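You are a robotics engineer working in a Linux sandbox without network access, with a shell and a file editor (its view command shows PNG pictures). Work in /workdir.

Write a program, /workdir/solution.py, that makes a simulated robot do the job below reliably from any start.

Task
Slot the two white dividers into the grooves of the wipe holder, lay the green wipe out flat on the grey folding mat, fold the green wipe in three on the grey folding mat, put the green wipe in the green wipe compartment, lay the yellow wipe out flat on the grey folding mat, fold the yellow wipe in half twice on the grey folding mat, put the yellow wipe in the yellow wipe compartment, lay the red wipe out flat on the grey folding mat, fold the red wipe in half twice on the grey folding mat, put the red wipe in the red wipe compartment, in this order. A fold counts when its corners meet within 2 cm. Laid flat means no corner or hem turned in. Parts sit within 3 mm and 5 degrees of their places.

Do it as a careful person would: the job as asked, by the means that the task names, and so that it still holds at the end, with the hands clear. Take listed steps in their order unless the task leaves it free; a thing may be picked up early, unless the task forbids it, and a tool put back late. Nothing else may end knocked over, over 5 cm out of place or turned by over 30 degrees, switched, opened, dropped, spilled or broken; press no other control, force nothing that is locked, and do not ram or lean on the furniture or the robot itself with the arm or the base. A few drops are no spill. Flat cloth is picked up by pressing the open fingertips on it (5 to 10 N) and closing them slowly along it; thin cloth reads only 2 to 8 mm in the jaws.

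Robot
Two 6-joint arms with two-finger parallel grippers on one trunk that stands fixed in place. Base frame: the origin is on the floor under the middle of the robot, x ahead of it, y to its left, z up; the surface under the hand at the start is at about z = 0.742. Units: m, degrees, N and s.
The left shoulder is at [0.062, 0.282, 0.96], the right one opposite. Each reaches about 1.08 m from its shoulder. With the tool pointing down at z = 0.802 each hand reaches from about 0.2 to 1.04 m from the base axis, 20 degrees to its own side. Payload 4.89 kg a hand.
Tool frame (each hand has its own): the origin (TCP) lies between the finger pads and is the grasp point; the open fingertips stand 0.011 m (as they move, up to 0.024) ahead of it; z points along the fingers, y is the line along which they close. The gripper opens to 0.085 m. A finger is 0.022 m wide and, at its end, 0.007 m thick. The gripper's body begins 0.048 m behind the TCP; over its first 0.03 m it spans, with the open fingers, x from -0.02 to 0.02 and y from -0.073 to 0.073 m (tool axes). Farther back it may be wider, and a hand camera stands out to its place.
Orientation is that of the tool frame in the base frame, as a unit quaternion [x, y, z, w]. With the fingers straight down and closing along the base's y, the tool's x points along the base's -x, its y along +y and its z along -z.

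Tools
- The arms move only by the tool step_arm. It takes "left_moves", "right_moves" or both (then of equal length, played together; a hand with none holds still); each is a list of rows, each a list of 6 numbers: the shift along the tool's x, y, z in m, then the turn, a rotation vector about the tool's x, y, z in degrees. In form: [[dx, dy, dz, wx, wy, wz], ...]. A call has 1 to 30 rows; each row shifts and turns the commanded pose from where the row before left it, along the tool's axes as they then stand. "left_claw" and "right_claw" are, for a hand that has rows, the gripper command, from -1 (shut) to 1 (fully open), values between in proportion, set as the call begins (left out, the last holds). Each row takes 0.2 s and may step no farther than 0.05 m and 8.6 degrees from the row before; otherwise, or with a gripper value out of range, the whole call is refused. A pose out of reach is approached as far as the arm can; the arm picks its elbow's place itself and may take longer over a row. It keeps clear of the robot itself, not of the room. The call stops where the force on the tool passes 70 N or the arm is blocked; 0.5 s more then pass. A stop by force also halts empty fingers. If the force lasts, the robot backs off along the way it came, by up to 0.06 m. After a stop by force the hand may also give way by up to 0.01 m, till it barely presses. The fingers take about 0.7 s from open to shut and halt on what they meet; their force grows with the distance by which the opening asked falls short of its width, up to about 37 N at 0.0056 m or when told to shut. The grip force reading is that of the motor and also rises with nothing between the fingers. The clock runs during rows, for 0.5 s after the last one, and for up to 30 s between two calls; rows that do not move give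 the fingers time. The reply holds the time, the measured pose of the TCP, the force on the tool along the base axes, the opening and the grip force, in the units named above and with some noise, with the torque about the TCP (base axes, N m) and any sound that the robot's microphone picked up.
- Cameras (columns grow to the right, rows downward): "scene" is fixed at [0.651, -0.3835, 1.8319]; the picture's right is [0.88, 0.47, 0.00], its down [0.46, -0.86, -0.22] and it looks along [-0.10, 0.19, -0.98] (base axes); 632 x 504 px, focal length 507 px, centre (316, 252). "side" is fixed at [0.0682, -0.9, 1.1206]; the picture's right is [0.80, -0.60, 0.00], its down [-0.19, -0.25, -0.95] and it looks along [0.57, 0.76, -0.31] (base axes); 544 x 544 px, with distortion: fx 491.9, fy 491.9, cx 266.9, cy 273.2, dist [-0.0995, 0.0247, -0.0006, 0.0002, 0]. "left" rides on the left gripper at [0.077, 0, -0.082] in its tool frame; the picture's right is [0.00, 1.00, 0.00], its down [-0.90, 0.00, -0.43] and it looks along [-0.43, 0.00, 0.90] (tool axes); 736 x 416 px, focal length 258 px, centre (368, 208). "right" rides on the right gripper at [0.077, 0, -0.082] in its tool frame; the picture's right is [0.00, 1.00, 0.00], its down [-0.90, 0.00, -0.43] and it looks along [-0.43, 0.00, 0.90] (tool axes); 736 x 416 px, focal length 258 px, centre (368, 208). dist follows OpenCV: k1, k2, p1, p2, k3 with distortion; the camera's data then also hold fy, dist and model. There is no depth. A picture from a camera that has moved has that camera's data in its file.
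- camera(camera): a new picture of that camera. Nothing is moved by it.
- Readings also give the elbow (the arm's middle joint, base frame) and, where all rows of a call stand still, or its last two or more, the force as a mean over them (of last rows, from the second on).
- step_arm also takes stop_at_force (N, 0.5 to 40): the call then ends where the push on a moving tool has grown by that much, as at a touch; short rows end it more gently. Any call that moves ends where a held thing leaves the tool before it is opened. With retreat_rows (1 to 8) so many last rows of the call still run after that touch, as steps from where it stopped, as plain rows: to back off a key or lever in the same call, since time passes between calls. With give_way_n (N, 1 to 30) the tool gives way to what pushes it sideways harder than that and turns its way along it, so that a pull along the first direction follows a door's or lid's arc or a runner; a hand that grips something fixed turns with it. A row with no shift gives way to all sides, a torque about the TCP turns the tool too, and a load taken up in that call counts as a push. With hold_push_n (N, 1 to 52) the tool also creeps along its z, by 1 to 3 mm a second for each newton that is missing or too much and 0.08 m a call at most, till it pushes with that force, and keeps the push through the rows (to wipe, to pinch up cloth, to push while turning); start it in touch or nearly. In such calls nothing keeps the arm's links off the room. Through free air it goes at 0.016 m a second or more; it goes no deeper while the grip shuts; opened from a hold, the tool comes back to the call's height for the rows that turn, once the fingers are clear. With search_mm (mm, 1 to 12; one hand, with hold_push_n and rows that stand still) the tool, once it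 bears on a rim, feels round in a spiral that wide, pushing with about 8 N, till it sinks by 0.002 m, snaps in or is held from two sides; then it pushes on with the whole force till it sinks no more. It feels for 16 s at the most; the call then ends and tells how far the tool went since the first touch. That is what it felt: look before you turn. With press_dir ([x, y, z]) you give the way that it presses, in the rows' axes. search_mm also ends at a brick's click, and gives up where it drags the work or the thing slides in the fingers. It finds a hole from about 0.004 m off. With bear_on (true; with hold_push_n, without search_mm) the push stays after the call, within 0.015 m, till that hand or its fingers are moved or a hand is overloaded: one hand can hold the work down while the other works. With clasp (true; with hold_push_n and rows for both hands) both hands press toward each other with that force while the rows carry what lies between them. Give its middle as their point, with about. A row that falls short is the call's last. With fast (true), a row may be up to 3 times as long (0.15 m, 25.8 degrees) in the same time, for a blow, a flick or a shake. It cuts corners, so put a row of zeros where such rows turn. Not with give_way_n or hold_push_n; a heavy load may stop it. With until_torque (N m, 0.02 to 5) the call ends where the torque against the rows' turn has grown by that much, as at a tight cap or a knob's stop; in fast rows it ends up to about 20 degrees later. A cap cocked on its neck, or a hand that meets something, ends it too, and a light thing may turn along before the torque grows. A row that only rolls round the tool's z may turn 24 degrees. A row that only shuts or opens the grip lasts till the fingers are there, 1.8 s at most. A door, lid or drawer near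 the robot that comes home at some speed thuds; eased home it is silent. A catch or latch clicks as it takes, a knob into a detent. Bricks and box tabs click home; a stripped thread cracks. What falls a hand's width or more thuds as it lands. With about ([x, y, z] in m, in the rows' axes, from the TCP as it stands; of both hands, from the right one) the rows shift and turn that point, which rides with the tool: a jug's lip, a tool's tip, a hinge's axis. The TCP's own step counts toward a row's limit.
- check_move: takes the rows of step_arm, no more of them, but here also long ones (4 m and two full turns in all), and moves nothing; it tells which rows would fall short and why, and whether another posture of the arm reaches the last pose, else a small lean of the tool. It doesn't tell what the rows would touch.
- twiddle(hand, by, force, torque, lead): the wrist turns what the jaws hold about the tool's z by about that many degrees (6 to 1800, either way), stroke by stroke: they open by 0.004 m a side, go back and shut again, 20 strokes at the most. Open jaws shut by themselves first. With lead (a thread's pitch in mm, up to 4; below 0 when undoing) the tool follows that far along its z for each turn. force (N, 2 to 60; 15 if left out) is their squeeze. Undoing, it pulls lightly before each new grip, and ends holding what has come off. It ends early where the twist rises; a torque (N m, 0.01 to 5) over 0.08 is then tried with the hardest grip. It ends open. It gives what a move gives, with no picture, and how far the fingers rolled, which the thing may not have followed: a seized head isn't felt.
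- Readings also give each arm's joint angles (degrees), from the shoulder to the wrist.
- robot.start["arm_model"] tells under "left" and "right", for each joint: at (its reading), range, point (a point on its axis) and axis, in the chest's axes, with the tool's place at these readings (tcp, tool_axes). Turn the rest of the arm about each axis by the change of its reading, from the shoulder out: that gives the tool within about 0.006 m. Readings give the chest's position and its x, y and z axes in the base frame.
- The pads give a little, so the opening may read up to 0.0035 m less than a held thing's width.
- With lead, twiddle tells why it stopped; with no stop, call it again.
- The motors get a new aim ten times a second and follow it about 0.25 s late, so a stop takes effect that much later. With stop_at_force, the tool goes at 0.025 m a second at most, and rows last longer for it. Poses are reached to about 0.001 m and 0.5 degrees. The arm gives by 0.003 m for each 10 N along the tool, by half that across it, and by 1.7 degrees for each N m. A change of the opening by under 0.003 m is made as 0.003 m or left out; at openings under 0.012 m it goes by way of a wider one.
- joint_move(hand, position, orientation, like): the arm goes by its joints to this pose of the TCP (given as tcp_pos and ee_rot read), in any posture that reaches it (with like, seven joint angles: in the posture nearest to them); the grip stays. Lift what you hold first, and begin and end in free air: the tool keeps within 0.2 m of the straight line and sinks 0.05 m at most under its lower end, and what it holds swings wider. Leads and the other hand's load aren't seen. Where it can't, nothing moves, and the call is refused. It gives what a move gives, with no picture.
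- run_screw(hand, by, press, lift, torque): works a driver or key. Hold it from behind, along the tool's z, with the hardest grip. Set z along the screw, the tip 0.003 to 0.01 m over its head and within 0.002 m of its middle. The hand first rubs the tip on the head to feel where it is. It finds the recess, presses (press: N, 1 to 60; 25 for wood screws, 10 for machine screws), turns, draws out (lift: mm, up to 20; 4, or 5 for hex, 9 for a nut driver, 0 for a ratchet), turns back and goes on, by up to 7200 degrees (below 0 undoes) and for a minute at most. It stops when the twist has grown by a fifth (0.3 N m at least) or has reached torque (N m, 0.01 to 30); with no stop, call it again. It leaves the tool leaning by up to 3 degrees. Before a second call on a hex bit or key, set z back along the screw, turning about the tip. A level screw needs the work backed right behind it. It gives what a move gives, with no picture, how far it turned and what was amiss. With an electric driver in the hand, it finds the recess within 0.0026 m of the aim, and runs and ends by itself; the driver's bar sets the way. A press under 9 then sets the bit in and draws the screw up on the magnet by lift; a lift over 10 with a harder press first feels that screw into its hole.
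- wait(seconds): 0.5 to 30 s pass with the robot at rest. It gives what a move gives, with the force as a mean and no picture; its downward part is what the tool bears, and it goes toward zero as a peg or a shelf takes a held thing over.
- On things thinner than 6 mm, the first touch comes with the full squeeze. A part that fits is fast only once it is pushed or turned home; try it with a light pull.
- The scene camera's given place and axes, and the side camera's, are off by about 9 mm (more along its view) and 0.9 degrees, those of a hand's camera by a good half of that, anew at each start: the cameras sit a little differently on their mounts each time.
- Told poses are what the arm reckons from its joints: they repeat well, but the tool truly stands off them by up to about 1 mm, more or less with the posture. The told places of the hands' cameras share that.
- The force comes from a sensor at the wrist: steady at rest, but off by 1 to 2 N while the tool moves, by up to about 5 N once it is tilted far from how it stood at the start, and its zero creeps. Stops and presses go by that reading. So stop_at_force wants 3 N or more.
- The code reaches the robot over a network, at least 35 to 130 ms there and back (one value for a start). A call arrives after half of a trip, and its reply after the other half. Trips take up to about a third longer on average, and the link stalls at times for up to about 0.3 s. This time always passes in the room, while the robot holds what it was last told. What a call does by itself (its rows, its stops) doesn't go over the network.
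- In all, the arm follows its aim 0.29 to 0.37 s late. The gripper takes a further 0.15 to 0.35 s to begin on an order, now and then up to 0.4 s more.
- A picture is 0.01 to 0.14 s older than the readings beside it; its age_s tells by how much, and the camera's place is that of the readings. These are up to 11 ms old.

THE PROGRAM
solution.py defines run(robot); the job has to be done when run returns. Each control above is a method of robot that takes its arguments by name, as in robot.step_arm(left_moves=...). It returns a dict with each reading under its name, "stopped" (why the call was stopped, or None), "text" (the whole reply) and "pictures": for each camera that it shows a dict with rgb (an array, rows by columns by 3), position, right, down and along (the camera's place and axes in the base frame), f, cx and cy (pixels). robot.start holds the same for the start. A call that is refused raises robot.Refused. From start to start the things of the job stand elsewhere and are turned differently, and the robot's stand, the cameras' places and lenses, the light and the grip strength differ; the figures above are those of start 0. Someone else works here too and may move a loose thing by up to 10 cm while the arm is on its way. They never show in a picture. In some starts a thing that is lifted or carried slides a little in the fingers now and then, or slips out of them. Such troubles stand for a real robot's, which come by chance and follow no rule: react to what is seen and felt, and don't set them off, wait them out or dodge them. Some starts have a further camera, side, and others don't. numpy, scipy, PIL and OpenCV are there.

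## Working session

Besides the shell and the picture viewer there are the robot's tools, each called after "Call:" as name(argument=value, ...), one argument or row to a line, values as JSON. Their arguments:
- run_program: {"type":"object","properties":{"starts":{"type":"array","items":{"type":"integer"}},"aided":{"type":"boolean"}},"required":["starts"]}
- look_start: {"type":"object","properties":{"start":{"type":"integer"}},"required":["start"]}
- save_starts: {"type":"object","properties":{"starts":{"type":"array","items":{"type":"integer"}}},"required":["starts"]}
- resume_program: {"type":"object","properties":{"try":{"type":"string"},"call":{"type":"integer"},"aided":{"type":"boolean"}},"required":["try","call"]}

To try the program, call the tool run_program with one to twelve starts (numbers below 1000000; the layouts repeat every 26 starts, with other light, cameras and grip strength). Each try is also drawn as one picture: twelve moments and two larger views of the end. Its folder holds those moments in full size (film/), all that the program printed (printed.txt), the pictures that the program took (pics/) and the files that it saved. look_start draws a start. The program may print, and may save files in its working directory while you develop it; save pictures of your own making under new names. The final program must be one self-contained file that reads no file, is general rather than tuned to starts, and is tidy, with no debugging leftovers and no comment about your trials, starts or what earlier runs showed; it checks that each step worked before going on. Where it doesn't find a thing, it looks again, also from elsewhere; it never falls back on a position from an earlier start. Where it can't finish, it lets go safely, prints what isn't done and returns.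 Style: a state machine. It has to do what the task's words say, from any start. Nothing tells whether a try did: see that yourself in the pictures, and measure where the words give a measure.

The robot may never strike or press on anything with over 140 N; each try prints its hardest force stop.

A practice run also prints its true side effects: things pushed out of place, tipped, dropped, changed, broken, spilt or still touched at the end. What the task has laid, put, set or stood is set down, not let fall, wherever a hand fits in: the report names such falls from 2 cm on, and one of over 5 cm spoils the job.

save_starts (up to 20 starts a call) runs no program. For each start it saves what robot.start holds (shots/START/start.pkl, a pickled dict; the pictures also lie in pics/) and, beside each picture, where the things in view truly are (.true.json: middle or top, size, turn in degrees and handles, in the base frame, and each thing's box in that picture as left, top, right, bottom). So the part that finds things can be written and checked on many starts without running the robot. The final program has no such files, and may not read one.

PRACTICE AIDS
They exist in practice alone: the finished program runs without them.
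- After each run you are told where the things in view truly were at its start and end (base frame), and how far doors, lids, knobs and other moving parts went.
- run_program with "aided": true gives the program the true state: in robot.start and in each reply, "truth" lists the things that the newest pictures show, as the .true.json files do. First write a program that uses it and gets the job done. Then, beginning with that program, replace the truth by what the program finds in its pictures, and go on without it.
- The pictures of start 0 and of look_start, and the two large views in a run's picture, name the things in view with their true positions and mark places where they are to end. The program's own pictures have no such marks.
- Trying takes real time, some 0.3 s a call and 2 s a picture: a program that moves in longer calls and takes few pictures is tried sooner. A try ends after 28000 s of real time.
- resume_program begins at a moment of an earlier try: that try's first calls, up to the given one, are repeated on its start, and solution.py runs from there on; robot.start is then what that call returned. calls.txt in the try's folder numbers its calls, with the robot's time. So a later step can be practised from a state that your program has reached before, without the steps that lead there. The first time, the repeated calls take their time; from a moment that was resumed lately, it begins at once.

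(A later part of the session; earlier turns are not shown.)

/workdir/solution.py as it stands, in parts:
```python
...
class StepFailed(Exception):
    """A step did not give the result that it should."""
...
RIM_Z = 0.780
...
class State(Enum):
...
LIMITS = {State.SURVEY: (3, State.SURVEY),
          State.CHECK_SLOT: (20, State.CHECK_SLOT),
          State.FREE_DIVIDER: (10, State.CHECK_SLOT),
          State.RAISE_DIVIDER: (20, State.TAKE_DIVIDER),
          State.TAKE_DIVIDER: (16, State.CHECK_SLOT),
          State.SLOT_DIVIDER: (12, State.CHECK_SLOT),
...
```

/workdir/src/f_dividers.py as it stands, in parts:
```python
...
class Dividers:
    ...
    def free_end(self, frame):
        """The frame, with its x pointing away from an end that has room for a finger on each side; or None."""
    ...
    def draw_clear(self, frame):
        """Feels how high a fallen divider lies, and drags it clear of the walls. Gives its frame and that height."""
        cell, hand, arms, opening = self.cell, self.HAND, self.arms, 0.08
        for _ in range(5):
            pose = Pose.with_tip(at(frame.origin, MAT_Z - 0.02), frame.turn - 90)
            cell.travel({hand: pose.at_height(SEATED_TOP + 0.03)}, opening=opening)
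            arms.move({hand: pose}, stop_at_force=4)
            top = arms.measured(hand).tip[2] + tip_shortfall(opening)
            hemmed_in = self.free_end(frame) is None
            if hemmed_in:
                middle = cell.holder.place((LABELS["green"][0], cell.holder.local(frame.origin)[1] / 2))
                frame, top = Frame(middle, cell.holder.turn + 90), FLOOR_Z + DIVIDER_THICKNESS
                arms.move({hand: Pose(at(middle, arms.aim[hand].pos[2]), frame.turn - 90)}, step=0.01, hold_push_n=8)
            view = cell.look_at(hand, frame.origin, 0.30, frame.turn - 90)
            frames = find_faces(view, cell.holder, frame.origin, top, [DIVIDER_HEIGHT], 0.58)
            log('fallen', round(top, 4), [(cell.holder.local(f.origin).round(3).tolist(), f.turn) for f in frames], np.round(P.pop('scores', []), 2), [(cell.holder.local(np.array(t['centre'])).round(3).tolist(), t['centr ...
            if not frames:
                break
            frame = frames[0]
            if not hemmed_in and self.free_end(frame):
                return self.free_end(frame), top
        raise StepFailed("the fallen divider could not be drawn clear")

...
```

```bash
cd /workdir && cat src/h_cloth.py src/i_flat.py | grep -v '#DBG$'
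```

```text
# ---------------------------------------------------------------- handling cloth

PLY = 0.001                 # thickness of one layer
BITE = 0.034                # how much cloth a pinch gathers at a hem
PINCH_OPENING = 0.039
HELD = 0.0005               # the jaws read more than this with cloth between them
JAMMED = 0.0055             # and more than this where the gathered cloth stands crosswise between them


def tip_shortfall(opening):
    """How far the fingertips stand back from their shut position at this opening."""
    return 0.0567 - np.sqrt(0.057 ** 2 - (opening / 2 - 0.006) ** 2)


def spreading_lean(apart):
    """Hands that work close together lean away from each other."""
    return float(np.interp(apart, (0.10, 0.23), (30.0, 0.0)))


@dataclass(frozen=True)
class Grip:
    """A pinch across an edge of a wipe. The inner finger stays where it is set down on the cloth;
    the outer one runs along the ground and gathers all layers against it."""
    edge: np.ndarray
    inward: np.ndarray
    yaw: float
    layers: int = 1
    lean: float = 0.0       # about the closing line, the fingers pointing along the yaw
    ground: float = MAT_Z
    bite: float = BITE
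    tug: float = 0.0        # so far the inner finger first draws the top layer inward, which curls a fold up
    hover = 0.003

    @property
    def opening(self):
        return self.bite + 0.005 + self.tug

    @property
    def push(self):
        return (7.0, 7.0, 10.0, 15.0, 15.0)[self.layers]

    @property
    def drift(self):
        return at(self.tug * self.inward, 0.0)

    @property
    def stages(self):
        if self.layers < 3:
            return 0.026, 0.013, 0.0
        return tuple(np.linspace(self.opening, 0.014, round(self.bite / 0.01) + 1)[0 if self.tug else 1:])

    def pose(self, opening):
        """The hand tilts as it shuts, so that the outer finger stays down."""
        gap = max(opening, 0.006)
        rise = (1.0, 2.0, 1.5, 3.5, 2.5)[self.layers] * PLY
        slope = rise / ((self.opening if self.layers < 2 else gap) + FINGER)
        height = self.ground + slope * (gap / 2 + FINGER) + 0.011 * abs(np.sin(np.radians(self.lean)))
        lean = np.degrees(np.arcsin(slope)) * self.inward + self.lean * toward(self.yaw)
        pose = Pose.with_tip(at(self.edge + (self.bite - gap / 2) * self.inward, height), self.yaw, lean)
        return pose.shifted(tip_shortfall(opening) * pose.axes[:, 2])


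@dataclass(frozen=True)
class Ridge:
    """A pinch on the line of a fold, which runs along the yaw. Both fingers draw the cloth in and raise it."""
    middle: np.ndarray
    yaw: float
    opening, hover, push, drift, stages = 0.045, 0.004, 7.0, (0.0, 0.0, 0.0), (0.0343, 0.0237, 0.013)

    def pose(self, opening):
        pose = Pose.with_tip(at(self.middle, MAT_Z), self.yaw)
        return pose.shifted(tip_shortfall(opening) * pose.axes[:, 2])


class Cloth:
    """What the hands do with a wipe."""

    def __init__(self, cell):
        self.cell, self.arms = cell, cell.arms

    def fitted(self, hand, grip):
        """The grip, leaned as far as the arm's reach asks for; None if it is out of reach."""
        out = np.sign((grip.edge - self.arms.shoulder[hand][:2]) @ toward(grip.yaw))
        for extra in range(0, 31, 3):
            leaned = replace(grip, lean=grip.lean + out * extra)
            pose = leaned.pose(grip.opening)
            if min(self.arms.spare_reach(hand, p) for p in (pose, pose.raised(0.045))) > 0.01:
                return leaned
            if out * grip.lean < 0:
                break
        return None

    def holds(self, hands):
        return all(self.arms.opening(h) > HELD for h in hands)

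    def approach(self, poses, opening, colour, shape):
        """Brings the hands down to their poses, after a last look whether the wipe still lies as `shape` has it."""
        self.cell.travel(self.cell.make_room({h: pose.raised(0.042) for h, pose in poses.items()}), opening=opening)
        if has_moved(self.cell.look(next(iter(poses))), colour, shape):
            raise StepFailed("the wipe has been moved")
        if self.arms.move(poses, step=0.022):
            raise StepFailed("a hand met something above the wipe")

    def pinch(self, grips, colour, shape):
        opening = max(grip.opening for grip in grips.values())
        self.approach({h: grip.pose(opening).raised(grip.hover) for h, grip in grips.items()}, opening, colour, shape)
        self.gather(grips)

    def gather(self, grips):
        """Presses the open fingertips on the cloth and closes them slowly along it."""
        arms, kind = self.arms, max(grips.values(), key=lambda grip: grip.push)
        poses = {h: grip.pose(kind.opening) for h, grip in grips.items()}
        arms.grip(grips, None, rest=2, hold_push_n=kind.push)
        for opening in kind.stages:
            lift = {h: arms.aim[h].pos[2] - poses[h].pos[2] for h in grips}
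            poses = {h: grip.pose(opening).shifted(grip.drift) for h, grip in grips.items()}
            arms.move({h: poses[h].raised(lift[h]) for h in grips}, opening=opening, hold_push_n=kind.push)
        if kind.stages[-1]:
            arms.move({h: arms.aim[h].raised(0.0003 * kind.push) for h in grips})
            arms.grip(grips, 0.0)
        else:
            self.settle(grips)
        if not self.holds(grips):
            raise StepFailed("the pinch did not catch the wipe")

    def settle(self, hands):
        """Shuts the jaws firmly; where the gathered cloth jams them, they ease and shut again."""
        arms = self.arms
        if max(arms.opening(h) for h in hands) > 0.003:
            arms.grip(hands, 0.0)
        jammed = [h for h in hands if arms.opening(h) > JAMMED]
        if jammed:
            arms.grip(jammed, max(arms.opening(h) for h in jammed) + 0.006)
            arms.grip(jammed, 0.0)

    def carry(self, paths, **options):
        """Leads the holding hands through their poses."""
        arms = self.arms
        stopped = arms.move({h: [arms.within_reach(h, p) for p in path] for h, path in paths.items()}, **options)
        if not self.holds(paths):
            raise StepFailed("the wipe slipped from the fingers")
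        short = max(dist(arms.measured(h).tip, path[-1].tip) for h, path in paths.items())
        if (stopped or short > 0.02) and "stop_at_force" not in options:
            raise StepFailed("a hand was held up on its way")

    def smooth_off(self, ways, layers):
        """Lets go, and strokes the gathered edge flat with the hind finger."""
        arms, opening = self.arms, 0.05
        arms.grip(ways, opening)
        paths = {}
        for h, way in ways.items():
            here = arms.aim[h]
            level = here.raised(MAT_Z + (layers + 3.5) * PLY - tip_shortfall(opening) - here.tip[2])
            reach = opening / 2 + BITE + 0.006
            paths[h] = [level, level.shifted(at(reach * way, 0.0)), level.shifted(at(reach * way, 0.05))]
        arms.move({h: [arms.within_reach(h, p, level=True) for p in path] for h, path in paths.items()}, step=0.014)

    def draw_out(self, hand):
        """Hangs the wipe from one hand and lays it out aslant across the mat."""
        mat, here = self.cell.mat, self.arms.aim[hand]
        start, end = mat.place((-0.15, -0.10)), mat.place((0.11, 0.15))
        way = unit(end - start)
        yaw = heading(way) - 90
        self.carry({hand: [Pose.with_tip(at(here.tip, MAT_Z + 0.32), here.yaw),
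                           Pose.with_tip(at(start, MAT_Z + 0.39), yaw)]}, ease=4)
        self.carry({hand: [Pose.with_tip(at(start, MAT_Z + 0.33), yaw),
                           Pose.with_tip(at(end, MAT_Z + 0.010), yaw)]}, step=0.04, ease=4)
        self.smooth_off({hand: way}, 4)

    def spread(self):
        """Hangs the wipe taut between both hands and draws it over the table's edge onto the mat."""
        mat, arms = self.cell.mat, self.arms

        def poses(width, lean, *places):
            middle = 0.012 + max(0.0, width / 2 - 0.13)
            yaws = {h: mat.turn - 90 * SIDE[h] for h in HANDS}
            return {h: [Pose.with_tip(at(mat.place((x, middle + SIDE[h] * width / 2)), MAT_Z + z), yaws[h],
                                      lean * toward(yaws[h])) for x, z in places] for h in HANDS}

        width = dist(arms.aim["left"].tip, arms.aim["right"].tip)
        lean = spreading_lean(width)
        paths = poses(width, lean, (-0.12, 0.30), (-0.215, 0.30))
        self.carry({h: [arms.aim[h].raised(0.10)] + paths[h] for h in HANDS}, ease=3)
        self.carry(poses(0.37, lean, (-0.215, 0.30)), step=0.01, stop_at_force=3)
        width = dist(arms.aim["left"].tip, arms.aim["right"].tip) - 0.006
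        self.carry(poses(width, spreading_lean(width), (-0.215, 0.20), (-0.08, 0.12), (0.105, 0.006)), step=0.035, ease=4)
        self.smooth_off({h: toward(mat.turn) for h in HANDS}, 1)

    def stroke(self, hand, start, end):
        """Strokes just above the cloth with the shut fingers, which lays down what stands up."""
        yaw = wrap(heading(end - start) + 90, 180)
        first, last = (Pose.with_tip(at(p, MAT_Z + 3.5 * PLY), yaw) for p in (start, end))
        path = [self.arms.within_reach(hand, p) for p in (first.raised(0.04), first, last, last.raised(0.04))]
        self.cell.travel(self.cell.make_room({hand: path[0]}), opening=0.0)
        self.arms.move({hand: path[1:]}, step=0.016)

    def let_go(self):
        """Frees the hands after a mishap. A wipe that hangs from a hand is laid on the mat first."""
        arms, self.cell.keeper = self.arms, None
        holding = [h for h in HANDS if HELD < arms.opening(h) < 0.02 and arms.aim[h].tip[2] > MAT_Z + 0.03]
        for hand in HANDS:
            if hand not in holding[:1] and arms.opening(hand) < 0.03:
                arms.grip([hand], PINCH_OPENING)
        if holding:
            hand, other = holding[0], OTHER[holding[0]]
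            arms.move({other: arms.within_reach(other, arms.aim[other].shifted((0.0, 0.06 * SIDE[other], 0.06)))})
            self.cell.travel({other: self.cell.parked(other)})
            self.draw_out(hand)

# ---------------------------------------------------------------- laying a wipe out flat

KEEP_OUT_MIDDLE, KEEP_OUT_HALF = (0.035, 0.0), (0.215, 0.176)       # the holder with the dividers' rack
MOST_MISSING = 0.0135       # a corner of the outline that is blunter than this is turned in


class Sheet:
    """A wipe's outline, compared with the quadrilateral that its sides make."""

    def __init__(self, shape):
        self.shape, self.corners = shape, shape.frame_corners()
        following = np.roll(self.corners, -1, axis=0)
        self.sides = np.linalg.norm(following - self.corners, axis=1)
        self.middle = self.corners.mean(axis=0)
        self.missing = np.array([-shape.depth(c) for c in self.corners])
        self.dents = np.array([max(-shape.depth(a + t * (b - a)) for t in np.linspace(0.15, 0.85, 15))
                               for a, b in zip(self.corners, following)])
        diagonals = np.linalg.norm(self.corners[:2] - self.corners[2:], axis=1)
        self.skew = abs(diagonals[0] - diagonals[1])

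    def is_open(self):
        return self.sides.min() > 0.85 * WIPE_SIDE and np.ptp(self.sides) < 0.025 and self.dents.max() < 0.015

    def is_flat(self):
        return (self.is_open() and np.ptp(self.sides) < 0.014 and self.skew < 0.02
                and self.dents.max() < 0.007 and self.missing.max() < MOST_MISSING)

    def is_square_to(self, frame):
        return abs(wrap(heading(self.corners[1] - self.corners[0]) - frame.turn, 90)) < 12

    def size_in(self, frame):
        """The lengths of the right and the left side, and those of the near and the far side."""
        near_right, far_right, far_left, near_left = self.in_frame(frame)
        return np.array([(dist(near_right, far_right), dist(near_left, far_left)),
                         (dist(near_right, near_left), dist(far_right, far_left))])

    def in_frame(self, frame):
        """The corners in the order near right, far right, far left, near left."""
        first = np.argmin(frame.local(self.corners).sum(axis=1))
        return np.roll(self.corners, -first, axis=0)


def squareness(corner):
    """From 0 to 1: how much a corner of the outline looks like one of the wipe's own."""
    angle = np.exp(-0.5 * ((corner.angle - 90) / 9) ** 2)
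    sharp = np.exp(-0.5 * (max(0.0, corner.blunt - 0.004) / 0.005) ** 2)
    return float(angle * sharp * np.interp(min(corner.lengths), (0.0, 0.05), (0.3, 1.0)))


@dataclass(frozen=True)
class Hold:
    """A place on the outline where a hand may pinch; `along` is the way of the edge there."""
    point: np.ndarray
    inward: np.ndarray
    along: np.ndarray


def edge_hold(shape, index):
    return Hold(shape.points[index], shape.inward(index), perp(shape.inward(index)))


def corner_hold(corner, side, distance=0.018):
    along = corner.edges[side]
    return Hold(corner.point + distance * along, perp(along) * (1, -1)[side], along)


def pair_grips(left, right, mat):
    """Grips for the two hands, and their worth: best abreast, and so that spreading turns the wipe over."""
    across = left.point - right.point
    line, lean = wrap(heading(across) - mat.turn - 90), spreading_lean(np.linalg.norm(across))
    turned_over = sum(np.sign(cross(hold.inward, across)) for hold in (left, right))
    grips = {}
    for h, hold in (("left", left), ("right", right)):
        facing = mat.turn + line - 90 * SIDE[h]
        grips[h] = Grip(hold.point, hold.inward, facing + wrap(heading(hold.along) - facing, 180), lean=lean)
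    return np.interp(abs(line), (55, 95, 112, 115), (1.0, 0.6, 0.5, 0.0)) * (0.8 + 0.1 * turned_over), grips


def spreading_choices(shape):
    """Pairs of holds by which the wipe may be spread, each with a score."""
    corners = [c for c in shape.corners() if squareness(c) > 0.15]
    for k, a in enumerate(corners):
        for b in corners[:k]:
            way, apart = unit(b.point - a.point), dist(a.point, b.point)
            if apart < WIPE_SIDE + 0.025:
                sides = [int(np.argmax([edge @ w for edge in c.edges])) for c, w in ((a, way), (b, -way))]
                facing = min(a.edges[sides[0]] @ way, -b.edges[sides[1]] @ way)
                score = squareness(a) * squareness(b) * np.interp(facing, (-0.3, 0.9), (0.4, 1.0))
                if apart > WIPE_SIDE - 0.012 and min(a.lengths[sides[0]], b.lengths[sides[1]]) > 0.7 * apart:
                    score *= 2.5        # a whole hem
                yield score * (1.0 if sides[0] != sides[1] else 0.7), corner_hold(a, sides[0]), corner_hold(b, sides[1])
        for side, length in enumerate(a.lengths):
            length = min(length, WIPE_SIDE)
            yield (0.45 * squareness(a) * length / WIPE_SIDE, corner_hold(a, side),
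                   corner_hold(a, side, length - 0.025))
        for index in range(0, len(shape.points), 15):
            hold = edge_hold(shape, index)
            way, apart = unit(hold.point - a.point), dist(hold.point, a.point)
            side = int(np.argmax([edge @ way for edge in a.edges]))
            if apart < WIPE_SIDE and abs(hold.along @ way) > 0.5 and shape.depth(hold.point + BITE * hold.inward) > 0.008:
                yield 0.1 * squareness(a) * apart / WIPE_SIDE, corner_hold(a, side), hold


def hanging_choices(shape):
    """Holds by which one hand may take up the wipe: score, hold and the layers to reckon with."""
    for corner in shape.corners():
        if corner.angle > 60 and corner.blunt < 0.012:
            for side, length in enumerate(corner.lengths):
                yield (0.4 + squareness(corner)) * np.interp(length, (0.0, 0.1), (0.7, 1.0)), corner_hold(corner, side, 0.03), 2
    for index in range(0, len(shape.points), 20):
        hold = edge_hold(shape, index)
        outlying = dist(hold.point, shape.middle) / WIPE_SIDE
        if shape.depth(hold.point + BITE * hold.inward) > 0.008:
            yield 0.4 * outlying, hold, 2
        for depth in (0.04, 0.07):
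            middle = hold.point + depth * hold.inward
            if shape.depth(middle) > 0.025:
                for way in (hold.inward, hold.along):
                    yield 0.1 * outlying / (1 + 20 * depth), Hold(middle - BITE / 2 * way, way, perp(way)), 0


class Flattener:
    """Lays a crumpled wipe out on the mat, by hanging it from one hand or spreading it between two."""

    def __init__(self, cell, cloth, colour):
        self.cell, self.cloth, self.colour = cell, cloth, colour
        self.chance = np.random.default_rng(0)
        self.missed = []        # where pinches failed since the wipe was last lifted
        self.areas = []         # of the outlines from which it was spread
        self.top_corner = None  # of a folded wipe: the way from its middle to where the top layer has a free corner

    def is_stuck(self, shape):
        """Spreading does not open a wipe whose layers come up together."""
        no_gain = len(self.areas) >= 3 and max(*self.areas[-2:], shape.area) < 1.1 * self.areas[-3]
        return no_gain or self.top_corner is not None

    def placed(self, hand, grip):
        """The grip, set on the ground under it; None where the hand does not fit or reach."""
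        holder, middle = self.cell.holder, grip.edge + 0.4 * BITE * grip.inward
        across = Frame(middle, heading(grip.inward))
        hand_corners = holder.local(across.place(rectangle((0.0, 0.0), (0.052, 0.024))))
        if self.cell.mat.local(across.place(rectangle((0.0, 0.0), (0.027, 0.011))))[:, 0].min() < -MAT_HALF[0] - 0.018:
            return None
        if (np.abs(hand_corners - KEEP_OUT_MIDDLE) - KEEP_OUT_HALF).max(axis=1).min() > 0.0:
            return self.cloth.fitted(hand, grip)
        for colour, half in COMPARTMENT_HALF.items():
            if np.all(np.abs(hand_corners - LABELS[colour]) < half):
                return self.cloth.fitted(hand, replace(grip, ground=FLOOR_Z))
        return None

    def best(self, choices):
        """The best choice of grips that the hands can make; chance keeps it from going round in circles."""
        def worth(choice):
            score, grips = choice
            misses = sum(dist(grip.edge, place) < 0.025 for grip in grips.values() for place in self.missed)
            return score * self.chance.uniform(0.85, 1.15) * 0.4 ** misses

        for score, grips in sorted(choices, key=worth, reverse=True):
            grips = {h: self.placed(h, grip) for h, grip in grips.items()}
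            if all(grips.values()) and not self.cell.arms.would_meet({h: g.pose(g.opening) for h, g in grips.items()}):
                return grips
        return None

    def take(self, grips, shape):
        self.missed += [grip.edge for grip in grips.values()]
        self.cloth.pinch(grips, self.colour, shape)
        self.missed = []

    def spreading_grips(self, shape):
        mat, choices = self.cell.mat, []
        for score, first, second in spreading_choices(shape):
            for worth, grips in (pair_grips(first, second, mat), pair_grips(second, first, mat)):
                if worth > 0 and dist(first.point, second.point) > 0.11:
                    choices.append((score * worth, grips))
        return self.best(choices)

    def spread(self, shape, grips):
        self.take(grips, shape)
        self.areas.append(shape.area)
        self.cloth.spread()

    def draw_out(self, shape):
        choices, top_layer_only = [], self.is_stuck(shape)
        for score, hold, layers in hanging_choices(shape):
            if self.top_corner is not None:
                score *= np.exp(40 * (hold.point - shape.middle) @ self.top_corner) * (0.1 if layers else 1.0)
            for hand in HANDS:
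                azimuth = heading(hold.point - self.cell.arms.shoulder[hand][:2])
                grip = Grip(hold.point, hold.inward, azimuth + wrap(heading(hold.along) - azimuth, 180), layers)
                weight = 1.0 if SIDE[hand] * (self.cell.mat.local(hold.point)[1] + 0.1) > 0 else 0.3
                choices.append((score * weight * (0.01 if top_layer_only and layers else 1.0), {hand: grip}))
        grips = self.best(choices)
        if grips is None:
            raise StepFailed("no hand can get at the wipe")
        self.take(grips, shape)
        self.areas, self.top_corner = [], None
        self.cloth.draw_out(*grips)

    def stroke_corners(self, sheet):
        for corner, missing in zip(sheet.corners, sheet.missing):
            if missing > 0.010:
                way = unit(corner - sheet.middle)
                hand = "left" if self.cell.mat.local(corner)[1] > 0 else "right"
                self.cloth.stroke(hand, corner - (2 * missing + 0.035) * way, corner + 0.008 * way)
```

```bash
cd /workdir && cat src/j_fold.py | grep -v '#DBG$'
```

```text
# ---------------------------------------------------------------- folding and putting away

# A wipe's size along the mat's x and y, as shares of its side: flat, and after each fold.
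IN_THREE = ((1.0, 1.0), (1 / 3, 1.0))
IN_HALF_TWICE = ((1.0, 1.0), (1.0, 1 / 2), (1 / 2, 1 / 2))
FOLDS = {"green": IN_THREE, "yellow": IN_HALF_TWICE, "red": IN_HALF_TWICE}
TABLE_EDGE = -0.19          # along the mat's x
OVERHANG = 0.025            # by so much the end of a halved wipe sticks out, to be taken by its faces
TWO_LAYERS = 0.00215        # the jaws read more than this with two flat layers between them
ALL_LAYERS = (0.005, 0.0085)    # and within this span with all four layers of a square doubled between them
RIDGE_INSET = 0.015         # a fold is pinched up this far from its ends
LAYING_LEAN = 35            # hands that lean less than this leave a fold standing up


@dataclass(frozen=True)
class Tolerance:
    """By how much a folded wipe may be too small, too large, dented, short in its top layer, and blunt at each corner."""
    small: float
    large: float
    dent: float
    setback: float
    blunt: tuple


OVERHANGING = Tolerance(0.024, 0.012, 0.0095, 0.017, (np.inf, 0.0095, 0.0095, np.inf))
ON_MAT = {IN_HALF_TWICE: Tolerance(0.014, 0.0155, 0.0095, 0.016, (0.008, 0.0056, 0.008, 0.008)),
          IN_THREE: Tolerance(0.014, 0.018, 0.012, 0.026, (0.012,) * 4)}
STOWED = {IN_HALF_TWICE: Tolerance(0.020, 0.013, 0.010, 0.015, (0.010, 0.0085, 0.010, 0.010)),
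          IN_THREE: Tolerance(0.040, 0.013, 0.0135, 0.042, (0.0135,) * 4)}


def top_layer_setback(view, z, shape, corners, k):
    """How far from the corner k of the outline the top layer ends, which shows as a sharp line of shade."""
    cell, size, margin = 0.0005, 120, 10
    sides = np.array([unit(corners[(k + way) % 4] - corners[k]) for way in (1, -1)])
    grid = corners[k] + cell * np.dstack(np.meshgrid(range(size), range(size))) @ sides
    shade = np.log(view.sample(view.rgb, lifted(grid, z)).sum(axis=-1) + 10)
    outline = (shape.points - corners[k]) @ np.linalg.inv(sides) / cell + margin
    inside = 1.0 - grown(~filled(outline, (size + 2 * margin,) * 2), 7)[margin:-margin, margin:-margin]
    fine, coarse = (ndimage.gaussian_filter(shade * inside, sigma) / (ndimage.gaussian_filter(inside, sigma) + 1e-6)
                    for sigma in (1.2, 5.0))
    lines, (run, start) = (fine - coarse) * inside, np.meshgrid(np.arange(64), np.arange(90))
    slanted = [np.array([start + slope * run, run + 8]) for slope in np.arange(-1.2, 0.31, 0.05)]
    setbacks = []
    for images in ((lines, inside), (lines.T, inside.T)):
        total, count = (np.array([ndimage.map_coordinates(image, line, order=1).sum(axis=1) for line in slanted]) for image in images)
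        strength = (np.abs(total) / np.sqrt(64 * np.maximum(count, 32))).max(axis=0)
        peaks = (strength > max(0.035, 0.5 * strength.max())) & (strength == ndimage.maximum_filter1d(strength, 9))
        setbacks.append(cell * np.flatnonzero(peaks).max(initial=0))
    return float(np.hypot(*setbacks))


def place_between(near, far, share):
    """Where that share of a flat wipe's side lies; the far hem, which the hands held last, stays a little gathered."""
    return near + (0.5 * (FRINGE + share * WIPE_SIDE) + 0.5 * share * (dist(near, far) + 2 * FRINGE)) * unit(far - near)


def slanted_pose(point, z, inward, opening, turn, lean=45.0):
    """Slanted jaws, one above the other, with the lower pad's end at the point and this high above the mat."""
    angle = np.radians(lean)
    tip = at(point, MAT_Z + z) + max(opening, 0.004) / 2 * at(np.cos(angle) * inward, np.sin(angle))
    pose = Pose.with_tip(tip, wrap(heading(inward) + turn), lean * inward)
    return pose.shifted(tip_shortfall(opening) * pose.axes[:, 2])


class Folder:
    """Folds a wipe that lies flat on the mat and puts it in its compartment.
    A fold is made by pinching up its line with both hands and laying it down to one side."""

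    def __init__(self, cell, cloth, colour):
        self.cell, self.arms, self.cloth, self.colour = cell, cell.arms, cloth, colour
        self.compartment = Frame(cell.holder.place(LABELS[colour]), cell.holder.turn)
        self.in_three = FOLDS[colour] is IN_THREE
        self.side = self.length = WIPE_SIDE
        self.crest = float(np.clip(cell.mat.origin[0] - cell.mat.origin[1] - 0.41, 0.035, 0.12))     # the mat's y of the first fold in half
        self.attempts = 0
        self.misses = 0         # of the overhanging corner
        self.curled_up = False  # it stood too high for the fingers at the last miss
        self.inset = 0.0        # how far from that corner the right hand holds the hems
        self.carried_well = True

    def is_true(self, sheet, view, z, folds, frame, tolerance, leeway=1.0):
        """Whether the wipe looks as it should after so many folds. The frame has its own corners at the far right."""
        corners = sheet.in_frame(frame)
        excess = sheet.size_in(frame) - self.side * np.array(FOLDS[self.colour][folds])[:, None]
        blunt = -np.array([sheet.shape.depth(corner) for corner in corners])
        setback = max(top_layer_setback(view, z, sheet.shape, corners, k) for k in (range(4) if self.in_three else [1]))
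        worst = max(-excess.min() / tolerance.small, excess.max() / tolerance.large, sheet.dents.max() / tolerance.dent,
                    setback / tolerance.setback, *(blunt / tolerance.blunt))
        return worst < np.interp(self.attempts, (6, 14), (leeway, 1.25))

    def measure(self, folds):
        """The folded wipe's outline, seen from straight above the last fold, which stands up."""
        if self.in_three:
            target, height, yaw = (0.10, 0.0), 0.36, 0.0
        elif folds == 1:
            target, height, yaw = (-0.08, self.crest - 0.07), 0.30, 90.0
        else:
            target, height, yaw = (-0.02, self.crest - 0.07), 0.24, -90.0
        mat, z = self.cell.mat, MAT_Z + 2 * folds * PLY
        view = self.cell.look_at("right", mat.place(target), height, mat.turn + yaw)
        shape, whole = wipe_shape(view, self.colour, self.cell.holder, mat.origin, z=z)
        if not whole:
            raise StepFailed("the folded wipe is not in view")
        sheet, tolerance = Sheet(shape), OVERHANGING if self.cell.keeper else ON_MAT[FOLDS[self.colour]]
        if not (sheet.is_square_to(mat) and self.is_true(sheet, view, z, folds, mat, tolerance)):
            raise StepFailed("the fold is not true")
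        return sheet

    def fold(self, sheet):
        """Makes the first fold of a flat wipe."""
        self.side, self.length = sheet.sides.mean(), sheet.size_in(self.cell.mat)[0].mean()
        self.attempts, self.misses, self.curled_up = self.attempts + 1, 0, False
        if self.in_three:
            self.fold_in_three(sheet)
        else:
            self.fold_in_half(sheet)

    def fold_in_three(self, sheet):
        """The line a third in from the near hem goes onto the far hem; the near third trails and lies on top."""
        near_right, far_right, far_left, near_left = sheet.in_frame(self.cell.mat)
        way = unit(far_left + far_right - near_left - near_right)
        sides = {"left": (near_left, far_left), "right": (near_right, far_right)}
        grips = {h: Ridge(place_between(near, far, 0.3125) - SIDE[h] * RIDGE_INSET * perp(way), heading(way) - 90 * SIDE[h])
                 for h, (near, far) in sides.items()}
        self.cloth.pinch(grips, self.colour, sheet.shape)

        def path(lean):
            """It aims a little to the left, since towing the strip draws its top layer to the right."""
            return self.swing(way + 0.025 * perp(way), (0.03, 0.045, 0.0), (0.075, 0.088, 0.0), (0.10, 0.086, 0.2 * lean),
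                              (0.135, 0.045, 0.67 * lean), (0.5625 * self.side + 0.007, 0.009, lean))

        lean = next((lean for lean in range(45, 0, -5)
                     if all(self.arms.spare_reach(h, poses[-1]) > 0.04 for h, poses in path(lean).items())), 0)
        self.cloth.carry(path(lean), step=0.018, ease=2)
        self.slip_off({h: way for h in HANDS})
        if lean < LAYING_LEAN:
            self.pat_down({h: far - SIDE[h] * RIDGE_INSET * perp(way) for h, (_, far) in sides.items()}, way)

    def fold_in_half(self, sheet):
        """The halved wipe is drawn leftward onto the mat, with its near end over the table's edge.
        The left hand keeps hold of that end."""
        arms, mat = self.arms, self.cell.mat
        near_right, far_right, far_left, near_left = sheet.in_frame(mat)
        near, far = (near_right + near_left) / 2, (far_right + far_left) / 2
        ahead, leftward = unit(far - near), toward(mat.turn + 90)
        self.cloth.pinch({"left": Ridge(near + RIDGE_INSET * ahead, heading(ahead)),
                          "right": Ridge(far - RIDGE_INSET * ahead, heading(ahead))}, self.colour, sheet.shape)
        end = TABLE_EDGE - OVERHANG + RIDGE_INSET
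        along = {"left": end, "right": end + dist(arms.aim["left"].tip, arms.aim["right"].tip)}

        def paths(*places):
            """A place is a distance short of the goal, a height and a lean backward."""
            return {h: [Pose.with_tip(at(mat.place((along[h] + 0.3 * short, self.crest - short)), MAT_Z + z), mat.turn, -lean * leftward)
                        for short, z, lean in places] for h in HANDS}

        lean = next((lean for lean in range(45, 0, -5)
                     if all(arms.spare_reach(h, p[0]) > 0.02 for h, p in paths((0.0, 0.008, lean)).items())), 0)
        run = min(self.crest + 0.145, 0.22)
        hung = paths((run, 0.142, 0.0))
        self.cloth.carry({h: [arms.aim[h].raised(0.142)] + hung[h] for h in HANDS}, step=0.035, ease=3)
        self.cloth.carry(paths((run - 0.01, 0.130, 0.0), (0.14, 0.118, 0.0), (0.095, 0.104, 0.1 * lean), (0.04, 0.06, 0.6 * lean), (0.0, 0.008, lean)),
                         step=0.018, ease=2)
        self.slip_off({"right": leftward})
        self.cell.keeper = "left"

    def take_corner(self, sheet):
        """The right hand gets one finger under the hems' corner that overhangs the table, swings it up and shuts on it.
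        Tells whether it holds both layers; if not, it has let go again."""
        arms, mat = self.arms, self.cell.mat
        near, far = sheet.in_frame(mat)[:2]
        inward = unit(far - near)
        on_table = (mat.local(far)[0] - TABLE_EDGE) / (inward @ toward(mat.turn))
        overhang = self.length - on_table
        if not 0.01 < overhang < 0.04:
            raise StepFailed("the wipe does not overhang the table as it should")
        brink = far - on_table * inward + 0.018 * perp(inward)

        def pose(out, z, opening=FULL_OPENING):
            return slanted_pose(brink - out * inward, z, inward, opening, 90)

        self.cloth.approach({"right": pose(overhang + 0.008, -0.012)}, FULL_OPENING, self.colour, sheet.shape)
        arms.move({"right": pose(0.005, -0.044)}, step=0.014, rest=1)
        swing = [pose(max(out * overhang, 0.005), max(z * overhang, -0.044)) for out, z in ((0.1, -1.35), (0.38, -0.6), (0.25, 0.08))]
        top = (0.25 * overhang - 0.005, 0.004 if self.curled_up else 0.014)
        arms.move({"right": swing + [pose(*top)]}, step=0.009)
        for opening in (0.05, 0.024):
            arms.move({"right": pose(*top, opening)}, opening=opening, rest=2)
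        arms.grip(["right"], 0.0, rest=1)
        self.inset = overhang - 0.005
        if arms.opening("right") > TWO_LAYERS:
            return True
        self.misses += 1
        self.curled_up = arms.opening("right") < HELD and not self.curled_up
        arms.move({"right": pose(*top, 0.04)}, opening=0.04, rest=2)
        arms.move({"right": [pose(overhang + 0.008, 0.0, 0.04), pose(overhang + 0.02, 0.06, 0.04)]}, step=0.012)
        if self.misses > 2:
            raise StepFailed("the fingers did not catch the corner")
        return False

    def fold_in_half_again(self, sheet):
        """Both hands turn the near end over onto the far one: the left holds it by the first fold, the right by the hems."""
        arms = self.arms
        near_right, far_right, far_left, near_left = sheet.in_frame(self.cell.mat)
        way = unit(far_left + far_right - near_left - near_right)
        starts = {h: arms.aim[h].tip[:2] for h in HANDS}
        goals = {h: starts[h] + ((far - starts[h]) @ way - inset) * way - 0.003 * perp(way)
                 for h, far, inset in (("left", far_left, RIDGE_INSET + 0.003), ("right", far_right, self.inset))}

        def tip(hand, share, z):
            return at(starts[hand] + share * (goals[hand] - starts[hand]), MAT_Z + z)

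        def hems(share, z, lean):
            return Pose.with_tip(tip("right", share, z), heading(way) + 90, lean * way)

        def fold(share, z, roll, back, lean):
            return Pose.with_tip(tip("left", share, z), heading(way) + roll, -back * way - lean * perp(way))

        lean = next((lean for lean in range(45, 0, -5) if arms.spare_reach("right", hems(1.1, 0.02, -lean)) > 0.02), 0)
        roll = next((roll for roll in range(180, 120, -2) if arms.spare_reach("left", fold(1.0, 0.011, roll, 0.0, 55.0)) > 0.015), 120)
        arc = ((0.15, 0.055), (0.33, 0.095), (0.5, 0.105), (0.71, 0.085), (0.89, 0.04), (1.0, 0.011))
        leans = (30.0, 10.0, 0.0, -0.25 * lean, -0.67 * lean, -lean)
        turns = ((28.0, 20.0, 42.0), (58.0, 18.0, 56.0), (88.0, 8.0, 64.0), (115.0, 0.0, 64.0), (0.9 * roll, 0.0, 60.0), (roll, 0.0, 55.0))
        self.cloth.carry({"right": [hems(*place, lean) for place, lean in zip(arc, leans)],
                          "left": [fold(*place, *turn) for place, turn in zip(arc, turns)]}, step=0.018, ease=2)
        self.cell.keeper = None
        self.slip_off({"right": way, "left": perp(way)})

    def swing(self, way, *places):
        """Paths for both hands; a place is a distance along `way`, a height and a lean backward."""
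        return {h: [Pose.with_tip(at(here.tip[:2] + along * way, MAT_Z + z), here.yaw, np.asarray(here.lean) - lean * way)
                    for along, z, lean in places] for h, here in self.arms.aim.items()}

    def slip_off(self, ways):
        """Opens the leaning jaws and draws them off over the edge that they held."""
        arms = self.arms
        arms.move({h: arms.aim[h].raised(0.005) for h in ways}, opening=0.016, rest=1)
        arms.move({h: [arms.within_reach(h, arms.aim[h].shifted(at(ahead * way, up))) for ahead, up in ((0.025, 0.012), (0.035, 0.06))]
                   for h, way in ways.items()}, step=0.015)

    def pat_down(self, ends, way):
        """The shut fingers come from behind, tip over the ends of a fold that stands up and press them."""
        arms = self.arms

        def poses(*places):
            return {h: [arms.within_reach(h, Pose.with_tip(at(end - back * way, MAT_Z + 3 * PLY + up), arms.aim[h].yaw))
                        for back, up in places] for h, end in ends.items()}

        arms.move(poses((0.040, 0.05), (0.036, 0.020)), opening=0.0, step=0.025)
        arms.move(poses((0.022, 0.014), (0.014, 0.008), (0.009, 0.002)), step=0.009, rest=1)
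        arms.move(poses((0.009, 0.05)), step=0.025)

    def stow(self, sheet):
        if self.in_three:
            self.stow_strip(sheet)
        else:
            self.stow_square(sheet)

    def inside(self, yaw, *places):
        """Poses with the fingertips at places in the compartment's frame."""
        return [Pose.with_tip(at(self.compartment.place((x, y)), z), self.compartment.turn + yaw) for x, y, z in places]

    def stow_strip(self, sheet):
        """The right hand gathers the strip's right end, with a bite long enough for all three layers to buckle,
        and tows it over the wall into its compartment."""
        arms, bite = self.arms, 0.055
        near_right, far_right, far_left, near_left = sheet.in_frame(self.cell.mat)
        right, left = (near_right + far_right) / 2, (near_left + far_left) / 2
        grip = Grip(right, unit(left - right), heading(left - right) - 90, 3, bite=bite)
        self.cloth.pinch({"right": self.cloth.fitted("right", grip) or grip}, self.colour, sheet.shape)
        aside = -0.4 * np.clip(self.compartment.local(left)[0], -0.05, 0.05)      # steering wide brings the tail into line
        y = bite - 0.153
        self.cloth.carry({"right": [arms.aim["right"].raised(0.06)]}, step=0.025, ease=2)
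        self.cloth.carry({"right": self.inside(0.0, (aside, 0.21, RIM_Z + 0.045), (0.75 * aside, 0.11, RIM_Z + 0.043))}, step=0.025, ease=2)
        self.cloth.carry({"right": self.inside(0.0, (0.5 * aside, y + 0.10, RIM_Z + 0.04), (0.0, y + 0.045, RIM_Z + 0.005),
                                               (0.0, y, FLOOR_Z + 0.008))}, step=0.025, ease=2)
        arms.grip(["right"], 0.07)
        arms.move({"right": self.inside(0.0, (0.0, y - 0.01, FLOOR_Z + 0.03), (0.0, y - 0.01, FLOOR_Z + 0.08))}, step=0.014)

    def stow_square(self, sheet):
        """The right hand takes the square by its last fold, hangs it outside the compartment and draws it in over the wall."""
        arms, bite = self.arms, 0.045
        near_right, far_right, far_left, near_left = sheet.in_frame(self.cell.mat)
        nose = (near_right + near_left) / 2
        inward = unit(sheet.middle - nose)
        grip = Grip(nose, inward, heading(inward) - 90, 4, bite=bite, tug=0.006)
        self.cloth.pinch({"right": self.cloth.fitted("right", grip) or grip}, self.colour, sheet.shape)
        here, yaw = arms.aim["right"], 90.0

        def places(*places):
            return self.inside(yaw, *[(x, 0.0, z) for x, z in places])

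        lifted = [Pose.with_tip(at(here.tip[:2] + 0.02 * inward, MAT_Z + 0.06), here.yaw, 0.4 * np.asarray(here.lean)),
                  Pose.with_tip(at(here.tip[:2] + 0.06 * inward, RIM_Z + 0.16), here.yaw)]
        self.cloth.carry({"right": lifted + places((-0.13, RIM_Z + 0.16))}, step=0.035, ease=3)
        self.carried_well = ALL_LAYERS[0] <= arms.opening("right") <= ALL_LAYERS[1]
        self.cloth.carry({"right": places((-0.13, RIM_Z + 0.09), (-0.06, RIM_Z + 0.08), (0.04 - bite, RIM_Z + 0.035),
                                          (0.063 - bite, FLOOR_Z + 0.008))}, step=0.022, ease=2)
        arms.grip(["right"], 0.03)
        arms.move({"right": places((0.063 - bite, FLOOR_Z + 0.035), (0.063 - bite, FLOOR_Z + 0.08))}, step=0.014)

    def is_stowed(self):
        """Whether the wipe lies folded within the walls of its compartment. After a doubtful hold it is judged more strictly."""
        place, z = Frame(self.compartment.origin, self.compartment.turn + 180), FLOOR_Z + 0.005
        view = self.cell.look_at("right", place.origin, 0.33 if self.in_three else 0.28)
        shape, whole = wipe_shape(view, self.colour, self.cell.holder, place.origin, 0.25, z)
        if not whole:
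            return False
        beyond = (np.abs(place.local(shape.points)) - COMPARTMENT_HALF[self.colour]).max()
        return beyond < 0.006 and self.is_true(Sheet(shape), view, z, -1, place, STOWED[FOLDS[self.colour]], 1.0 if self.carried_well else 0.6)

    def top_corner(self, stowed):
        """The way from the folded wipe's middle to a free corner of its top layer."""
        return toward(self.cell.mat.turn + (135 if stowed or self.in_three else -45))
```

```bash
cd /workdir && cat src/dbg.py dev/full.py; ls -d */ | head -30; ls runs 2>/dev/null | tail -3
```

```text
import time, pickle, os, sys, json  #DBG
np.set_printoptions(precision=4, suppress=True, linewidth=200)
T0 = time.time()
def log(*a):
    with open('log.txt', 'a') as f: print(f'[{time.time()-T0:5.0f}]', *a, file=f)
NCALL = [0]
def dbg_move(arms, part, t_real, t_sim, options):
    L = arms.reading
    for t in L.get('truth') or []:
        if t['name'].endswith('wipe'): TRUTH[t['name']] = t
    s = ' '.join(f"{h[0]} {L[h+'_tcp_pos']} e{1000*dist(L[h+'_tcp_pos'],part[h][-1].pos):.0f} F{L[h+'_force']} o{L[h+'_opening']}" for h in part)
    extra = [l for l in L['text'].split('\n') if not (l.startswith(('t:', 'left_', 'right_', 'chest', 'truth')) or 'joints allow' in l)]
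    log(f"  t={L['t']:.1f} ({L['t']-t_sim:.1f}s, real {time.time()-t_real:.1f})", s, options or '', (L['stopped'] or '')[:110], [e[:200] for e in extra if not L['stopped'] or e[:30] not in L['stopped']] or '')
def truth_of(reply, name):
    return [t for t in (reply.get('truth') or []) if t['name'] == name]
def save_img(name, rgb):
    cv2.imwrite(name + '.jpg', np.ascontiguousarray(rgb[..., ::-1]), [cv2.IMWRITE_JPEG_QUALITY, 92])
def save_pkl(name, obj):
    pickle.dump(obj, open(name + '.pkl', 'wb'))
TRUTH = {}
NLOOK = [0]
def dbg_look(cell, view, reply):
    NLOOK[0] += 1
    TRUTH.pop('white divider', None)
    for t in reply.get('truth') or []:
        if t['name'] == 'white divider': TRUTH.setdefault(t['name'], []).append(t)
        else: TRUTH[t['name']] = t
    pic = dict(view.picture); pic['rgb'] = np.asarray(reply['pictures'][view.name]['rgb'])
    save_pkl(f'look{NLOOK[0]:03d}_{view.name}', {'pic': pic, 'name': view.name, 'error': cell.errors[view.name], 'gains': cell.gains[view.name], 'truth': dict(TRUTH), 'mat': cell.mat and (cell.mat.origin, cell.mat.turn), 'holder': cell.holder and (cell.holder.origin, cell.holder.turn), 't': cell.arms.reading['t']})
    log('look', NLOOK[0], view.name)
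def dbg_wipe(cell, colour, tag):
    t = TRUTH.get(colour + ' wipe')
    if t:
        c = np.array(t['own_corners'])
        log('TRUTH', tag, colour, 'open', t['lies_open'], 'top', t['top_z'], 'sides', [round(dist(c[i], c[(i+1) % 4]), 3) for i in range(4)], (c - at(cell.mat.origin, 0.741)).round(3).tolist())
def guarded(f):
    def g(robot):
        try: f(robot)
        except Exception:
            import traceback; log(traceback.format_exc()); print('EXC', traceback.format_exc()[-200:])
    return g
NSNAP = [0]
def snap(robot, hand, crop=True):
    p = np.asarray(robot.camera(camera=hand)['pictures'][hand]['rgb']); NSNAP[0] += 1
    save_img(f'snap{NSNAP[0]:02d}', p[110:340, 208:528] if crop is True else p[crop] if crop else p)
P = dict(snaps=False, film='', tents=False, gfar=-0.004, gbite=0.04, lead=0.05, gtug=0.0, gside=0.02)
def start_number():
    try: return int(os.getcwd().split('start')[-1])
    except ValueError: return 0
def dbg_fold(cell, colour, tag):
    t = TRUTH.get(colour + ' wipe')
    if not t: return
    c = 1000 * (np.array(t['own_corners']) - at(cell.mat.origin, 0.741))
    d = c[:, None] - c[None]; d2 = np.linalg.norm(d[..., :2], axis=-1); d3 = np.linalg.norm(d, axis=-1)
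    near = (d2 < 45)
    log('TRUE', tag, colour[0], t['lies_open'], ' '.join('%.0f,%.0f,%.0f' % tuple(p) for p in c), 'max2d %.0f 3d %.0f' % (d2[near].max(), d3[near].max()) if near.sum() > 4 else '')
def dbg_hang(cloth, hand, tag):
    tip = cloth.arms.measured(hand).tip
    for t in cloth.arms.reading.get('truth') or []:
        if t['name'].endswith('wipe') and t['name'][:-5] == P.get('colour'):
            log('HANG', tag, ' '.join('%.0f,%.0f,%.0f' % tuple(p) for p in 1000 * (np.array(t['own_corners']) - tip)))
def dbg_now(cell, colour, tag):
    for t in cell.arms.reading.get('truth') or []:
        if t['name'].endswith('wipe'): TRUTH[t['name']] = t
    dbg_fold(cell, colour, tag)
def dbg_stage(cloth, grips):
    R = cloth.arms.reading
    log('STAGE', ' '.join('%s o%.0f F%.0f T%.2f' % (h[0], 1000 * R[h + '_opening'], R[h + '_force'][2], np.array(R[h + '_torque'])[:2] @ toward(g.yaw)) for h, g in grips.items()))
    for h, g in grips.items():
        if P.get('tents') and isinstance(g, Ridge) and 0.020 < R[h + '_opening'] < 0.039:
            v = cloth.cell.look(h); log('TENT', h, NLOOK[0], round(1000 * R[h + '_opening']), json.dumps([*np.round(g.middle, 4), round(g.yaw, 1), g.lean]))
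        if h[0] in P['film']: snap(cloth.cell.robot, h)

UNTIL = 1000
_next, _inspect = Job.next_thing, Job.inspect_wipe
def _nt(self):
    P['colour'] = self.colours[0] if self.colours else None
    return _next(self)
def _in(self):
    if self.cell.arms.reading['t'] > UNTIL: return State.DONE
    return _inspect(self)
Job.next_thing, Job.inspect_wipe = _nt, _in
run = guarded(run)
_m = Folder.is_true
def _t(self, *a):
    ok = _m(self, *a); log('VERDICT', ok)
    return ok
Folder.is_true = _t
__pycache__/
dev/
old/
pics/
runs/
shots/
src/
start0/
tmp/
139_start609
139_start610
139_start611
```

```bash
cd /workdir && python3 - <<'P'
f='src/f_dividers.py'; s=open(f).read()
old="""            hemmed_in = self.free_end(frame) is None
"""
new="""            if top > RIM_Z + 0.012:
                raise StepFailed("the divider does not lie flat")
            hemmed_in = self.free_end(frame) is None
"""
assert s.count(old)==1
open(f,'w').write(s.replace(old,new))
P
./final.sh && cp solution.py old/final_R2.py && cat > dev/cutoff.py <<'P'


# Practice only: stops the try when the working time is up, and logs the states.
import time
_T0 = time.time()
_END = 1798203750.0
_STOP = _END if 0 < _END - _T0 < 4700 else _T0 + 4450


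def _wrap(name):
    method = getattr(Job, name)

    def wrapped(self):
        with open('log.txt', 'a') as f:
            print(round(time.time() - _T0), round(self.cell.arms.reading['t']), name, self.slots, self.colours[:1], file=f)
        if time.time() > _STOP:
            print('CUT OFF by the clock at', round(self.cell.arms.reading['t']), 's in', name)
            return State.DONE
        return method(self)
    setattr(Job, name, wrapped)


for _state in LIMITS:
    _wrap(_state.name.lower())
P
date -u -d @1798203750; cat dev/cutoff.py >> solution.py; python3 -c "
import solution as s, time; print(s._STOP-time.time(), hasattr(s,'run'))"
```

```text
undefined set()
unused ['_', 'check_fold', 'check_slot', 'check_stowed', 'fold_again', 'free_divider', 'inspect_wipe', 'raise_divider', 'slot_divider', 'take_divider']
attrs set, never read set()
1991 lines; longest 151
4598.632410764694 True
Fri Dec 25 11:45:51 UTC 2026
```

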